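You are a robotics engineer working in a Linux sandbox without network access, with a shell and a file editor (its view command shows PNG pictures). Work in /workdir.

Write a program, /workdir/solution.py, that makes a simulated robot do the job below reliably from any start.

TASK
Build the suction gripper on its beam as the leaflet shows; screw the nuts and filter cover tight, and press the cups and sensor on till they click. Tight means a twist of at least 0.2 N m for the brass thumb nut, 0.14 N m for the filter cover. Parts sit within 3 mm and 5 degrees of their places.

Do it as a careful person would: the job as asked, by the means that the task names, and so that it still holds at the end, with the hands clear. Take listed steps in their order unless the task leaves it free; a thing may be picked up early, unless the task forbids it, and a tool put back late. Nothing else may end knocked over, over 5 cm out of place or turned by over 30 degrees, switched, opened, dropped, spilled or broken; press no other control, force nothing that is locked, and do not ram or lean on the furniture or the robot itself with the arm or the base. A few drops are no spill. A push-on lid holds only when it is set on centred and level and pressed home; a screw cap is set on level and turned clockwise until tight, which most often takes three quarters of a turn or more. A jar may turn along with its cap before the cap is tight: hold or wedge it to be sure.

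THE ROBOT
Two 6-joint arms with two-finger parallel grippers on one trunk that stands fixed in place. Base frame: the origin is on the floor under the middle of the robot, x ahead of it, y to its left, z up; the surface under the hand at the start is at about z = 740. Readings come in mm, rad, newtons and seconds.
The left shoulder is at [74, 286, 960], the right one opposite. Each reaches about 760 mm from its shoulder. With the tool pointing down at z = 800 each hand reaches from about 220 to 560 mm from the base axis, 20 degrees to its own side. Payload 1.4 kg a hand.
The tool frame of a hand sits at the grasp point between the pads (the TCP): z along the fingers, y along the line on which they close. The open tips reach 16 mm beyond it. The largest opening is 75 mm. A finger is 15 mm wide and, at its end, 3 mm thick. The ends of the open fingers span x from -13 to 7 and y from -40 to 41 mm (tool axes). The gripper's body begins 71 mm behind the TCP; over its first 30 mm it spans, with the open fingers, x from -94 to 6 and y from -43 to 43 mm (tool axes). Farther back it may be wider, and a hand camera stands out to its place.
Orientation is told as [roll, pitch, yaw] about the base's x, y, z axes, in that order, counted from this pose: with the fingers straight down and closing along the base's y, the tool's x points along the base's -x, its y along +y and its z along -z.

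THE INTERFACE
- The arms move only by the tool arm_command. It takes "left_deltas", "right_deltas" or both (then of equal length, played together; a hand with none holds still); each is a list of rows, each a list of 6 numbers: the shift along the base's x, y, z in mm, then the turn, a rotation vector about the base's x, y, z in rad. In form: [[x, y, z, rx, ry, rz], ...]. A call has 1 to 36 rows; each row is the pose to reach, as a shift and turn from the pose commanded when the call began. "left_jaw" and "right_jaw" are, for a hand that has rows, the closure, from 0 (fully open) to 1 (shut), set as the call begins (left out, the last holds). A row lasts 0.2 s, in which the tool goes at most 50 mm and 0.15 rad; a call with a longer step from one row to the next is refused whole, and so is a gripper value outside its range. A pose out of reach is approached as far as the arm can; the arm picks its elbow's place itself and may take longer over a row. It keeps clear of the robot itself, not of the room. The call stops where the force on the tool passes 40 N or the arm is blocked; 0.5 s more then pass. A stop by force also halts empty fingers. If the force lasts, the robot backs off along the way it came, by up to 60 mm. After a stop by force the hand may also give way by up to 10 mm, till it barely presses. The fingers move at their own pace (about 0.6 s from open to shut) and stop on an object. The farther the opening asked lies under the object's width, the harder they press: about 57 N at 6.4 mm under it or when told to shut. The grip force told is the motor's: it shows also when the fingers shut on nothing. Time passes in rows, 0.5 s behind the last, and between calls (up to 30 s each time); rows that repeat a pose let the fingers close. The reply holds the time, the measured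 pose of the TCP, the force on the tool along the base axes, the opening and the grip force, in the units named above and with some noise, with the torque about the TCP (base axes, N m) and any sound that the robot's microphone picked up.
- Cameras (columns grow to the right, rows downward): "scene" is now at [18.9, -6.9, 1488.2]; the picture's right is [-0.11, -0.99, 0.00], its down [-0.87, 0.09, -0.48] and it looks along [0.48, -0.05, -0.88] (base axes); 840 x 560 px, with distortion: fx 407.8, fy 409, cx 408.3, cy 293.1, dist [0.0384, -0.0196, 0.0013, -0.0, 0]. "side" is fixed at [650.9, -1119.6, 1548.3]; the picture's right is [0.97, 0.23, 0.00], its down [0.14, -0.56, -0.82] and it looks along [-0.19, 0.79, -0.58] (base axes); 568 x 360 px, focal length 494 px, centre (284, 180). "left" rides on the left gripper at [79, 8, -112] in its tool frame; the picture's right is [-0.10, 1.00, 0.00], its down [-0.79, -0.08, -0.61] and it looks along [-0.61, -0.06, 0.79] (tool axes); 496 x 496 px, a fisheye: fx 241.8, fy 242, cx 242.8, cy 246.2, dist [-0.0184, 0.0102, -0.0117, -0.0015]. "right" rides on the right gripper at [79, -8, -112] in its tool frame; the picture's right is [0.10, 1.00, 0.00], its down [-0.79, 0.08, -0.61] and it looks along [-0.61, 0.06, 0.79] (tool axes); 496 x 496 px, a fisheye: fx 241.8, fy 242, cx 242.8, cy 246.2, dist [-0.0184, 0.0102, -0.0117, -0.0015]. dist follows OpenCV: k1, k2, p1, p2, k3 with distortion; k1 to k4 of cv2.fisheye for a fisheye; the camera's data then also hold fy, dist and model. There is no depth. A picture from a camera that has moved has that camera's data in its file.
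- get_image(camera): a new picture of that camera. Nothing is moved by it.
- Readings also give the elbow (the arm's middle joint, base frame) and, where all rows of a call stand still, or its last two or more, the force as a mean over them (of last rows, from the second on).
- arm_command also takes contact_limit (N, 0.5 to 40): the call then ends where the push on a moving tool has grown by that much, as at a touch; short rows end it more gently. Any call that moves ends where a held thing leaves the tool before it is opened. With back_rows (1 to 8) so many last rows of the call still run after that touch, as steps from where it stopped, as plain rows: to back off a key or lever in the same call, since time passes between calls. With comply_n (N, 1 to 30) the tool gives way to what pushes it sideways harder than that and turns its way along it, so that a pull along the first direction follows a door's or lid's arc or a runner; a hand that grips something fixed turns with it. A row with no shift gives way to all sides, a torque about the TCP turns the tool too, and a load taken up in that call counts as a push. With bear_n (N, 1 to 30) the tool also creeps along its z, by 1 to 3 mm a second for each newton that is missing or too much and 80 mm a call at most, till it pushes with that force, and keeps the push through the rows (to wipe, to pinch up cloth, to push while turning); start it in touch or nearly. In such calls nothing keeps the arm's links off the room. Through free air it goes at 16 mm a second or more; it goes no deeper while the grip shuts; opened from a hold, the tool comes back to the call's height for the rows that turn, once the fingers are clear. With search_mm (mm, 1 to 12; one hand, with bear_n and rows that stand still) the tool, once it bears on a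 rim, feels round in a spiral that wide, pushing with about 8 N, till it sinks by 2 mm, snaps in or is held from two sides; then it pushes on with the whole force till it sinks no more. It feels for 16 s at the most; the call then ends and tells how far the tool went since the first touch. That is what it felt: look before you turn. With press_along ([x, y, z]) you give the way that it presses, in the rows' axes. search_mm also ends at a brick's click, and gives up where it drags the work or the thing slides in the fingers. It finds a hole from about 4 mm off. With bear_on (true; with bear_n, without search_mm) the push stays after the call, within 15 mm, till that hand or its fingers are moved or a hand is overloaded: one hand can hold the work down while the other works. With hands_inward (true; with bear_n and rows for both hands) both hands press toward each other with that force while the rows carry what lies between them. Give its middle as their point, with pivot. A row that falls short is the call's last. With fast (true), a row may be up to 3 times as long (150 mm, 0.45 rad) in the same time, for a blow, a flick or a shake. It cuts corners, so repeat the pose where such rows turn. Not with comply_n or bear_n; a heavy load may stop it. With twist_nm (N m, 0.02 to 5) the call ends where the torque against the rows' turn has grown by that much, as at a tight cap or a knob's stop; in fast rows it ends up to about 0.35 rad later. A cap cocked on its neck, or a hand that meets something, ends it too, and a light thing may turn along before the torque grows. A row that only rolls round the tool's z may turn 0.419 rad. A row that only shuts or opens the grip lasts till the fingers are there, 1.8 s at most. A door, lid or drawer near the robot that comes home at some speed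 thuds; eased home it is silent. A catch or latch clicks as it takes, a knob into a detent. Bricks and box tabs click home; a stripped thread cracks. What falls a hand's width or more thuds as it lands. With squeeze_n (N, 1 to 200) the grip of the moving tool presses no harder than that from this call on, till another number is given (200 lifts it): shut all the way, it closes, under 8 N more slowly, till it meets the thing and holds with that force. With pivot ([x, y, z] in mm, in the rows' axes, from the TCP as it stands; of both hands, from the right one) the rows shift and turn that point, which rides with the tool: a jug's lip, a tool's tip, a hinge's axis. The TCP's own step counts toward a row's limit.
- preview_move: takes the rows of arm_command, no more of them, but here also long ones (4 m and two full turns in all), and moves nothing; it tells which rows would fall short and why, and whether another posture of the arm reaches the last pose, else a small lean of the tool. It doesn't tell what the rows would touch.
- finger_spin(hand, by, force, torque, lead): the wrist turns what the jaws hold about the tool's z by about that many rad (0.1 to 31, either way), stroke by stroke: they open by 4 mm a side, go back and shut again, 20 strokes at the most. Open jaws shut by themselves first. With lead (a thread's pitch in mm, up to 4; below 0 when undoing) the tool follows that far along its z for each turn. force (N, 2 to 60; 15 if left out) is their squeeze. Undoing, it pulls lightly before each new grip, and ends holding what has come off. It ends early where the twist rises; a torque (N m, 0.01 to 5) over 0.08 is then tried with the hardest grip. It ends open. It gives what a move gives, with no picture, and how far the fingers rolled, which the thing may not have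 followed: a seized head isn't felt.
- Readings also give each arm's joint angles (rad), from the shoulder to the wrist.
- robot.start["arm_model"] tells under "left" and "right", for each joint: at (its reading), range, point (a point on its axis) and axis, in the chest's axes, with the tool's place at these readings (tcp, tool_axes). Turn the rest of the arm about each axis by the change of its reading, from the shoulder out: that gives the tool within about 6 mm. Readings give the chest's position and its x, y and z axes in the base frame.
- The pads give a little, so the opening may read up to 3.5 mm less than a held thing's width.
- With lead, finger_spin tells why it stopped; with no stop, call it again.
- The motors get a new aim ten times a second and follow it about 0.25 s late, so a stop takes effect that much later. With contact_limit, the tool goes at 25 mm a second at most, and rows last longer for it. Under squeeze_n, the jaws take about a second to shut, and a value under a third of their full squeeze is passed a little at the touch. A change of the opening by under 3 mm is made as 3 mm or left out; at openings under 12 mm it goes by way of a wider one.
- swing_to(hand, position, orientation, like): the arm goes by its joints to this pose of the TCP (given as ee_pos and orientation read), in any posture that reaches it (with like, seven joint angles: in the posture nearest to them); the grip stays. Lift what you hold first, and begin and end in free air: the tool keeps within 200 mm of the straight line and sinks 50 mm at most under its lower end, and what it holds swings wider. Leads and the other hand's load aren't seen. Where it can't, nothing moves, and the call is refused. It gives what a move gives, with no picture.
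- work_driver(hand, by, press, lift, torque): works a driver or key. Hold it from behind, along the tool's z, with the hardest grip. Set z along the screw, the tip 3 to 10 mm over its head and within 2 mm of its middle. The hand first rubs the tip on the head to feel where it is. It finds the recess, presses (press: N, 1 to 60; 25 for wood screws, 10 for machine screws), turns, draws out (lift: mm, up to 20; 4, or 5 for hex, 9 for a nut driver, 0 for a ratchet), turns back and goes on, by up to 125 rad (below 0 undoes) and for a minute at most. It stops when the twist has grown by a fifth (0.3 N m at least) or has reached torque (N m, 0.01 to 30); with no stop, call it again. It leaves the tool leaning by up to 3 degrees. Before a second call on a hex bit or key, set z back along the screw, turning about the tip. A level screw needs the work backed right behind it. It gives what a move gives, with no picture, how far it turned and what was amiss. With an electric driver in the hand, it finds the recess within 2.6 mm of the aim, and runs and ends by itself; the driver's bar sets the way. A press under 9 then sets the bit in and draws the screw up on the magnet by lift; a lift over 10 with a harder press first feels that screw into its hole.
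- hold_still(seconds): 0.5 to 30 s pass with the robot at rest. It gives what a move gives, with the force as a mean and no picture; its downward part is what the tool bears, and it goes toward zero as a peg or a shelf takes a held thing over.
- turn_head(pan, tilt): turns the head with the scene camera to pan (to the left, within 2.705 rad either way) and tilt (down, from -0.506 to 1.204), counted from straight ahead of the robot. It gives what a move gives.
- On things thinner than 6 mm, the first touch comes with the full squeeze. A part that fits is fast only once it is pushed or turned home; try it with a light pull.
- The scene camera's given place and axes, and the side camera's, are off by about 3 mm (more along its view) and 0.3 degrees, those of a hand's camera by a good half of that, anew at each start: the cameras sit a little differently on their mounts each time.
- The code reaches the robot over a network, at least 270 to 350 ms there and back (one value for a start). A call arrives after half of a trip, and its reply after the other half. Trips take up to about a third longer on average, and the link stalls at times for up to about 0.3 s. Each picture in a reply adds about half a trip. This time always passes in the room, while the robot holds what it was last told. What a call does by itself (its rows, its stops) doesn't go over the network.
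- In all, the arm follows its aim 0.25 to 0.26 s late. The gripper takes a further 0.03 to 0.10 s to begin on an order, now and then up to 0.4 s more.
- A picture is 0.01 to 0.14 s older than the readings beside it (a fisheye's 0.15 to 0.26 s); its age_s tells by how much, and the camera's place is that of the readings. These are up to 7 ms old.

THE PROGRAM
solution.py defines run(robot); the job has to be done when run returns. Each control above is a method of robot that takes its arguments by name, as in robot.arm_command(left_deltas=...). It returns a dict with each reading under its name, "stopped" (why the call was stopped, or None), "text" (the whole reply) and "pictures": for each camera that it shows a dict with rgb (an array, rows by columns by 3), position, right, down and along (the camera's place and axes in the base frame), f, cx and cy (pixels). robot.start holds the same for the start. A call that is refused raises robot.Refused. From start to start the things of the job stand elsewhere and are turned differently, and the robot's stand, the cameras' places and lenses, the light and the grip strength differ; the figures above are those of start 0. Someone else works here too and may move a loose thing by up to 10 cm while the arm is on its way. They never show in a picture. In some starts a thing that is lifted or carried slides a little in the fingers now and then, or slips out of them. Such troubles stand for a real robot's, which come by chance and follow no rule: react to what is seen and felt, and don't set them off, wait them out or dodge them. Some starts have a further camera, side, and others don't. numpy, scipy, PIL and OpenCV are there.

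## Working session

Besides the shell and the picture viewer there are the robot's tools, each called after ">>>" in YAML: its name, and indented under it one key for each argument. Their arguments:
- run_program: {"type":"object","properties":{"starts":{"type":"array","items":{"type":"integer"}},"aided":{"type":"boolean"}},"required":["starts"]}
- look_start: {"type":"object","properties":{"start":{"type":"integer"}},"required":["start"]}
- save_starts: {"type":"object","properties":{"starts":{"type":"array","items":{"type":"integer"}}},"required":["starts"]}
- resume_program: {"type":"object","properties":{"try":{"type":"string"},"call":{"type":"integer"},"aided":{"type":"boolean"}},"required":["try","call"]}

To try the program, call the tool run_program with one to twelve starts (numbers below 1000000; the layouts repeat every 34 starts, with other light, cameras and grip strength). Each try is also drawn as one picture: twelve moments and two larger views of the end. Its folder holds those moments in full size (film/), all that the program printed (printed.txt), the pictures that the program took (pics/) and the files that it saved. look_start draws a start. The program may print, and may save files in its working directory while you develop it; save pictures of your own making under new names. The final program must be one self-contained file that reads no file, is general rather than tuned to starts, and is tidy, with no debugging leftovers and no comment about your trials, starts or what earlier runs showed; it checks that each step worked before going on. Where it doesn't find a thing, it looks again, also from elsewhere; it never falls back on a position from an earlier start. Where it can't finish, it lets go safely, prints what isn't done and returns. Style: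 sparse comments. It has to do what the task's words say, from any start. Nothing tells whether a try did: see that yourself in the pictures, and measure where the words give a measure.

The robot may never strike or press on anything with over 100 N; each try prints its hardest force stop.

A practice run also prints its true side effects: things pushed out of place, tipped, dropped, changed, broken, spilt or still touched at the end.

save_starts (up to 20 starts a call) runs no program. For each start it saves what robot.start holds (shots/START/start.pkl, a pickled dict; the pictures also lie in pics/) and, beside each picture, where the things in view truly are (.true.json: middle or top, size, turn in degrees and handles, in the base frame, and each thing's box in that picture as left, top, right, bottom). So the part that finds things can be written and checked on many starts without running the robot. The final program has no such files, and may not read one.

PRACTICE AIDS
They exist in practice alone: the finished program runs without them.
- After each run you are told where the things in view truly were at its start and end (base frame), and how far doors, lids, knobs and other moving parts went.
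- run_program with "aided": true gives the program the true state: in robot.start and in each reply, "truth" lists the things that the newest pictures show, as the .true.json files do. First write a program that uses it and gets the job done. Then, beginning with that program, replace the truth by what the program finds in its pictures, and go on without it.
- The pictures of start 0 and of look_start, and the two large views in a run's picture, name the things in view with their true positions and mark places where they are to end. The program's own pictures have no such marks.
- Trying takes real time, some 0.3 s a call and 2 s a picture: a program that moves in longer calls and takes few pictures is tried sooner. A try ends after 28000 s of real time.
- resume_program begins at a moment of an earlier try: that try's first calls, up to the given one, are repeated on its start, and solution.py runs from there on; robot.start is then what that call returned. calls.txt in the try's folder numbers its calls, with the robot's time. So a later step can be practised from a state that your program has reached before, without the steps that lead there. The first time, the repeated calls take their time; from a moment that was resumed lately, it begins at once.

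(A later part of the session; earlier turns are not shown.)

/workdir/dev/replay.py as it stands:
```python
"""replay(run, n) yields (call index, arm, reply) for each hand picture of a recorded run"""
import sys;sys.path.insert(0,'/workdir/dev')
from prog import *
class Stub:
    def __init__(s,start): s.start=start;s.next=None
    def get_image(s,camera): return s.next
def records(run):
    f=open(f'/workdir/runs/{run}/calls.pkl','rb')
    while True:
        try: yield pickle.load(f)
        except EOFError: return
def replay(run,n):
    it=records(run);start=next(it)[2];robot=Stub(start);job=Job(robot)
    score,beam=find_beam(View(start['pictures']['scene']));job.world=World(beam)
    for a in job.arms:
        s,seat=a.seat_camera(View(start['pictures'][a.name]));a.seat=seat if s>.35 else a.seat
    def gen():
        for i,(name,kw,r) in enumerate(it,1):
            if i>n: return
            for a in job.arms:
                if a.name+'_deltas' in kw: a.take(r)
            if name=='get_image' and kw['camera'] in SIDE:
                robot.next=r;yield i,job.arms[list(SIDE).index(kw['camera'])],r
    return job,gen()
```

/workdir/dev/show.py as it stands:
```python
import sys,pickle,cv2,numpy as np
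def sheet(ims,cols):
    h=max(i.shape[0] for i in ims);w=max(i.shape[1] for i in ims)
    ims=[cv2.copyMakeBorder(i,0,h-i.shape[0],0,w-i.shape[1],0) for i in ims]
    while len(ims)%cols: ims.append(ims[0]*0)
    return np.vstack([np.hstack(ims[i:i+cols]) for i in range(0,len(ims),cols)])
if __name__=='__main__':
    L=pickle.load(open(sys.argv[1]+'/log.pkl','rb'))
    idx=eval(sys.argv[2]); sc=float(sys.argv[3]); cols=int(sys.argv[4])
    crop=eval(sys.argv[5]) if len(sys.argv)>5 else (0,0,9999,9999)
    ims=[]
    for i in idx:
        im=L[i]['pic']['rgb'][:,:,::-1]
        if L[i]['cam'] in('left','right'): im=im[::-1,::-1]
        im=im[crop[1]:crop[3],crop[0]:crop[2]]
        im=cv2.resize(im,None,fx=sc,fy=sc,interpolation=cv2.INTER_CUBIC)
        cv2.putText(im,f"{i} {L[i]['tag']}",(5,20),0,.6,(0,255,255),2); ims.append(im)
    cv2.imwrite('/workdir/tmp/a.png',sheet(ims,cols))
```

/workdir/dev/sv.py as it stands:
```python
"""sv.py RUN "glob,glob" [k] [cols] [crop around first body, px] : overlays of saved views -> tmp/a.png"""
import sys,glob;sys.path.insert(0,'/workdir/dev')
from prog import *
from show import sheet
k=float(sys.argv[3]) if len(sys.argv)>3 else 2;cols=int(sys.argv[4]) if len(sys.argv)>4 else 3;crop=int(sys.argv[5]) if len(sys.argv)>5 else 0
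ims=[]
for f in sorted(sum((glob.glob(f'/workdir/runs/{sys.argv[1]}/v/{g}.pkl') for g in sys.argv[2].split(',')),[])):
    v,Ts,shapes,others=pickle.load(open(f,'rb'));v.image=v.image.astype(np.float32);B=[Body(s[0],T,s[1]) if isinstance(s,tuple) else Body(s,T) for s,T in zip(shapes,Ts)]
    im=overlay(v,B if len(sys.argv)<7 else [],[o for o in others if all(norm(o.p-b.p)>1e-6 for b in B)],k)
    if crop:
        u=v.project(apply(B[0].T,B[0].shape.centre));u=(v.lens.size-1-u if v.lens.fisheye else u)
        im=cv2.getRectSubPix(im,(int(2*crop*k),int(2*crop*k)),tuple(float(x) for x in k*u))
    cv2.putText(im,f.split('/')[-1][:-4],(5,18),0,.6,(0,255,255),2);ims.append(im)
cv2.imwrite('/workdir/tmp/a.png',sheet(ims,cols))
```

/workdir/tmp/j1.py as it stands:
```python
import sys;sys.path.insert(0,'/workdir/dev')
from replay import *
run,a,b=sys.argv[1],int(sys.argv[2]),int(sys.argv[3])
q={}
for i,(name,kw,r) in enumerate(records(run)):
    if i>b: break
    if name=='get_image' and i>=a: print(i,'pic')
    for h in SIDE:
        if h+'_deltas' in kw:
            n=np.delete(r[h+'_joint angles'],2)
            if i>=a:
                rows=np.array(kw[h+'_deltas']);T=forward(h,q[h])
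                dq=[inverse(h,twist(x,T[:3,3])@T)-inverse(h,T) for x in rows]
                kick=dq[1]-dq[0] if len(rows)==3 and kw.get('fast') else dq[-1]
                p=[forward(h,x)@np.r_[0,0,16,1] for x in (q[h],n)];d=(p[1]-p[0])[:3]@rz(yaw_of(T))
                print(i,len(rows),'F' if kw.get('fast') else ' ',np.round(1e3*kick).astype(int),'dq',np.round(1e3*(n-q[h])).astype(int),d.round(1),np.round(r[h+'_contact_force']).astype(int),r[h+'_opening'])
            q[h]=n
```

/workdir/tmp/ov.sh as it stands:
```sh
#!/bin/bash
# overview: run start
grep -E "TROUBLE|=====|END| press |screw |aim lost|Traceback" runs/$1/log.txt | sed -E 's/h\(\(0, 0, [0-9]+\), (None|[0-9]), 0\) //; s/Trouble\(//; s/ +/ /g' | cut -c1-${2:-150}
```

```bash
cd /workdir; rm -rf runs/00[2-9]_* runs/01[0-9]_* runs/02[0-9]_* runs/03[0-2]_* runs/036_* ; rm -rf runs/03[345]_*/pics runs/038_*/pics; du -sh runs; sed -n '/^ 866 /,/^ 889 /p' runs/038_start0/log.txt | cut -c1-250; python3 tmp/j1.py 038_start0 868 885 | cut -c1-170; python3 dev/sv.py 038_start0 "08[78]*" 1 4 0; tmp/ov.sh 038_start0 170 | head -42
```

```text
20G	runs
 866 2099.9 look right 0.69 [ 0.7   0.12  0.26  0.19 -0.18  0.27]
 866 2099.9   measure cup 0.69 174 [ 0.1  -0.06  0.84 -0.02  0.16  0.  ]
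 866 2099.9 pressed True 0.84 [([549.0, -69.0, 825.0], 0, 3.0, [814.0, 837.0])]
 866 2099.9 checkpoint cpu 73
 866 2099.9 =====   1.0 cup       at [414.  27.] tilt 0 left h((0, 0, 13), None, 0) o39 pick(-7,30) -> SEAT [549.  27.] (-30,30)
 871 2113.9 look left 0.68 [-0.21  0.93 -0.9   0.25  0.16 -0.04]
 871 2113.9   refit cup 0.55 179 [ 0.56  0.56  0.1  -0.    0.    0.  ] [413.81  27.22 751.53]
 873 2116.8 look left 0.69 [-0.69 -0.27 -0.65 -0.12  0.15 -0.13]
 873 2116.8   refit cup 0.6 161 [ 0.21  0.03  0.15 -0.    0.   -0.  ] [414.36  27.78 751.63]
 878 2125.3 at grasp [ 0.4   0.29  0.87 -0.64  0.32 -0.11]
 879 2127.4    ! stopped=stopped in row 6 (left hand): the held thing left the tool; the commanded pose is now the measured one stopped in row 6 (left hand)=the held thing left the tool; the commanded pose is now the measured one
 880 2129.5 closed 20.6 55.3 []
 881 2132.1    ! stopped=stopped in row 6 (left hand): the force on the tool passed its limit at 52 N (the readings are from after the stop); the commanded pose is now the measured one stopped in row 6 (left hand)=the force on the tool passed its lim
 881 2132.1 TROUBLE Trouble('the left hand met something')
 884 2135.8   search 0.38 1017 0.39 1009 [-1.4  -1.04  0.31  0.   -0.09 -0.03]
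 884 2135.8 look left 0.0 [ 0.  0.  0.  0. -0.  0.]
 884 2135.8   held cup 0.59 60 [ 0.84 -0.53 -0.52 -0.06 -0.23  0.01] 20.2 range -1.46 -0.49
 884 2135.8 ===== unload   3.3 cup       at [413.  25.] tilt 2 left h((0, 0, 13), None, 0) o37 pick(-6,30) -> [385.  212.5] (-15,30)
 885 2140.6    ! stopped=stopped in row 6 (left hand): the force on the tool passed its limit at 53 N (the readings are from after the stop); the commanded pose is now the measured one stopped in row 6 (left hand)=the force on the tool passed its lim
 885 2140.6 TROUBLE Trouble('the left hand met something')
 888 2144.3   search 0.39 1024 0.39 1024 [-0.83 -1.55  0.37  0.07 -0.01  0.14]
 888 2144.3 look left 0.0 [0. 0. 0. 0. 0. 0.]
 888 2144.3   held cup 0.6 60 [ 0.87 -0.27 -0.49  0.03 -0.23  0.01] 20.2 range -1.38 -0.51
 888 2144.3 ===== unload   3.1 cup       at [412.  25.] tilt 3 left h((0, 0, 13), None, 0) o37 pick(-6,25) -> [385.  212.5] (-15,25)
 889 2149.2    ! stopped=stopped in row 6 (left hand): the force on the tool passed its limit at 52 N (the readings are from after the stop); the commanded pose is now the measured one stopped in row 6 (left hand)=the force on the tool passed its lim
868 18   [-598 -843  566  844  -33 -191] dq [-585 -845  546  846  -30 -173] [-373.1 -114.7  102.3] [-1  0  0] 50.3
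869 17   [ 834  622 -239 -785  280  650] dq [ 833  623 -223 -792  276  653] [ 153.2 -292.4 -125. ] [-1  1  0] 37.7
870 7   [   1   92   58 -146    3   -4] dq [   3   98   38 -131    7    0] [  2.9  -1.8 -43.9] [1 1 0] 37.7
871 pic
872 7   [  -6   66   31 -118  -11    2] dq [  -3   62   38 -124  -12    2] [  3.   -2.9 -28.7] [ 0  0 -1] 37.7
873 pic
874 6   [ -4  31   5 -38  10  -5] dq [ -9  34   9 -43  12  -9] [  2.8   6.  -13.8] [0 0 0] 37.7
875 3 F [  0 -78   1   0 -78  43] dq [ -3 -21   0   0 -21   5] [ 2.7 -4.7  8.7] [0 0 2] 37.7
876 3 F [  0  70   2   0 -41   0] dq [ 0 12  0  0 -9  0] [-3.  -0.1 -5.3] [ 0 -1  0] 37.7
877 3 F [ 0 60 -2  1 64  1] dq [ 1  3  0  1 16  0] [ 0.4  2.6 -1.1] [1 0 0] 37.7
878 3 F [  0   0   0  37 -51   0] dq [-1  0  0 -1 -9  0] [-0.4 -1.2 -0.1] [ 1 -1  0] 37.7
879 6   [ 0  0  0 -1 -9  0] dq [ 1  0  0 -4 -5  2] [ 0.2 -1.8  0.2] [ 1 -1  0] 20.6
880 6   [ 0 -7  9 -5  2 -8] dq [0 0 0 0 0 2] [ 0.  -0.1  0. ] [ 0  0 -1] 20.6
881 10   [   3 -204 -112  312   -2    1] dq [ -3  -7 -24  51 -10  24] [-1.3 -0.8  5.6] [ 1 -2 -5] 20.2
882 2   [ 1 -7  9 -9 -3 -6] dq [ 0  0  0 -2  0  0] [ 0.4 -0.3  0.1] [ 2 -2 -4] 20.2
883 8   [  3 -70 -22  92   3  -2] dq [ 0 -3 -2  5  0 -1] [ 0.2 -0.1  1.5] [  7  -6 -17] 20.2
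884 pic
885 10   [   0 -133  -64  196    0    0] dq [ -5   5 -19  33 -13  12] [-1.4  0.2  0.5] [ 2 -4 -6] 20.2
 59 136.8 ===== 3.2 nut at [554. 36.] tilt 0 left o42 pick(-30,25) -> [572.5 340. ] (0,25)
 80 179.3 ===== 0.6 cross arm at [ 405. -112.] tilt 0 left o38 pick(-81,20) -> SEAT [493. 27.] (0,20)
 105 228.3 ===== 0.4 cross arm at [310. 79.] tilt 0 right o38 pick(93,20) -> SEAT [ 494. -158.] (0,20)
 110 242.0 TROUBLE 'a part nearby has been moved')
 112 247.8 ===== 0.4 cross arm at [308. 82.] tilt 0 right o38 pick(93,20) -> SEAT [ 494. -158.] (0,20)
 116 253.0 TROUBLE 'a part nearby has been moved')
 118 257.7 ===== 0.4 cross arm at [309. 79.] tilt 0 right o38 pick(93,20) -> SEAT [ 494. -158.] (0,20)
 142 301.8 ===== 8.0 cup at [423. 112.] tilt 76 left o39 pick(54,-5) -> [367.5 -10. ] (-45,55)
 145 316.9 TROUBLE 'a part nearby has been moved')
 147 321.5 ===== 8.0 cup at [423. 112.] tilt 76 left o39 pick(54,-5) -> [362.5 -10. ] (-45,55)
 158 344.4 TROUBLE 'the hand does not get to the cup')
 160 348.1 ===== 8.0 cup at [423. 112.] tilt 76 left o39 pick(54,-5) -> [362.5 -10. ] (-45,55)
 181 391.6 TROUBLE 'the cup is not where it was')
 183 396.6 ===== 1.6 cross arm at [340. 312.] tilt 0 left o38 pick(90,20) -> SEAT [493. 119.] (0,20)
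 185 403.9 TROUBLE 'a part nearby has been moved')
 187 408.2 ===== 1.6 cross arm at [338. 312.] tilt 0 left o38 pick(89,20) -> SEAT [493. 119.] (0,20)
 218 461.8 ===== 5.7 cross arm at [463. 394.] tilt 0 left h((0, 28, 22), 0, 0) o38 pick(12,40) -> SEAT [493. -66.] (0,40)
 245 513.1 ===== 0.1 nut at [572. 339.] tilt 0 left o42 pick(7,20) -> SEAT [493. 27.] (-30,20)
 269 557.8 screw nut left [ 20. 30. -90.]
 364 874.4 ===== 0.1 nut at [297. 238.] tilt 0 left o42 pick(-22,15) -> SEAT [493. 119.] (-22,15)
 391 922.3 screw nut left [ 20. 37.5 -82.5]
 458 1157.7 aim lost [-0.59 2.51 -6.65 9.57 2.53 40.71] [ 0. -0. 0. -0. -0. -1.] [-0.2 0.8 -0.6]
 471 1178.5 ===== 0.7 nut at [620. 380.] tilt 0 left o42 pick(7,30) -> SEAT [493. -66.] (-38,30)
 476 1187.7 TROUBLE 'a part nearby has been moved')
 484 1205.8 ===== 1.5 nut at [640. 344.] tilt 0 left o42 pick(-7,35) -> SEAT [493. -66.] (-38,35)
 507 1251.9 screw nut right [ 20. 90. -30.]
 572 1491.6 aim lost [ -3.6 3.06 -1.43 13.83 -23.36 -41.88] [ 0. -0. -0. 0. 1. 1.] [-1.1 -0.7 -0.4]
 585 1512.2 ===== 3.0 nut at [620. 386.] tilt 0 left o42 pick(7,45) -> SEAT [ 494. -158.] (-45,45)
 610 1562.3 screw nut right [ 20. 75. -45.]
 689 1813.8 ===== 0.1 cup at [ 572. -244.] tilt 0 right o39 pick(7,20) -> SEAT [ 550. -158.] (15,20)
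 716 1856.3 press cup right [15. 30.]
 732 1882.4 ===== 0.1 cup at [402. 170.] tilt 0 left o39 pick(-22,20) -> SEAT [549. 119.] (-22,20)
 762 1933.3 press cup left [-22.5 30. ]
 780 1966.0 ===== 0.3 cup at [ 542. -429.] tilt 0 right o39 pick(-15,25) -> SEAT [550. -66.] (22,25)
 850 2072.3 press cup right [22.5 30. ]
 866 2099.9 ===== 1.0 cup at [414. 27.] tilt 0 left o39 pick(-7,30) -> SEAT [549. 27.] (-30,30)
 881 2132.1 TROUBLE 'the left hand met something')
 884 2135.8 ===== unload 3.3 cup at [413. 25.] tilt 2 left o37 pick(-6,30) -> [385. 212.5] (-15,30)
 885 2140.6 TROUBLE 'the left hand met something')
 888 2144.3 ===== unload 3.1 cup at [412. 25.] tilt 3 left o37 pick(-6,25) -> [385. 212.5] (-15,25)
 889 2149.2 TROUBLE 'the left hand met something')
 892 2152.9 ===== unload 3.1 cup at [412. 25.] tilt 3 left o37 pick(-5,25) -> [385. 212.5] (-15,25)
```

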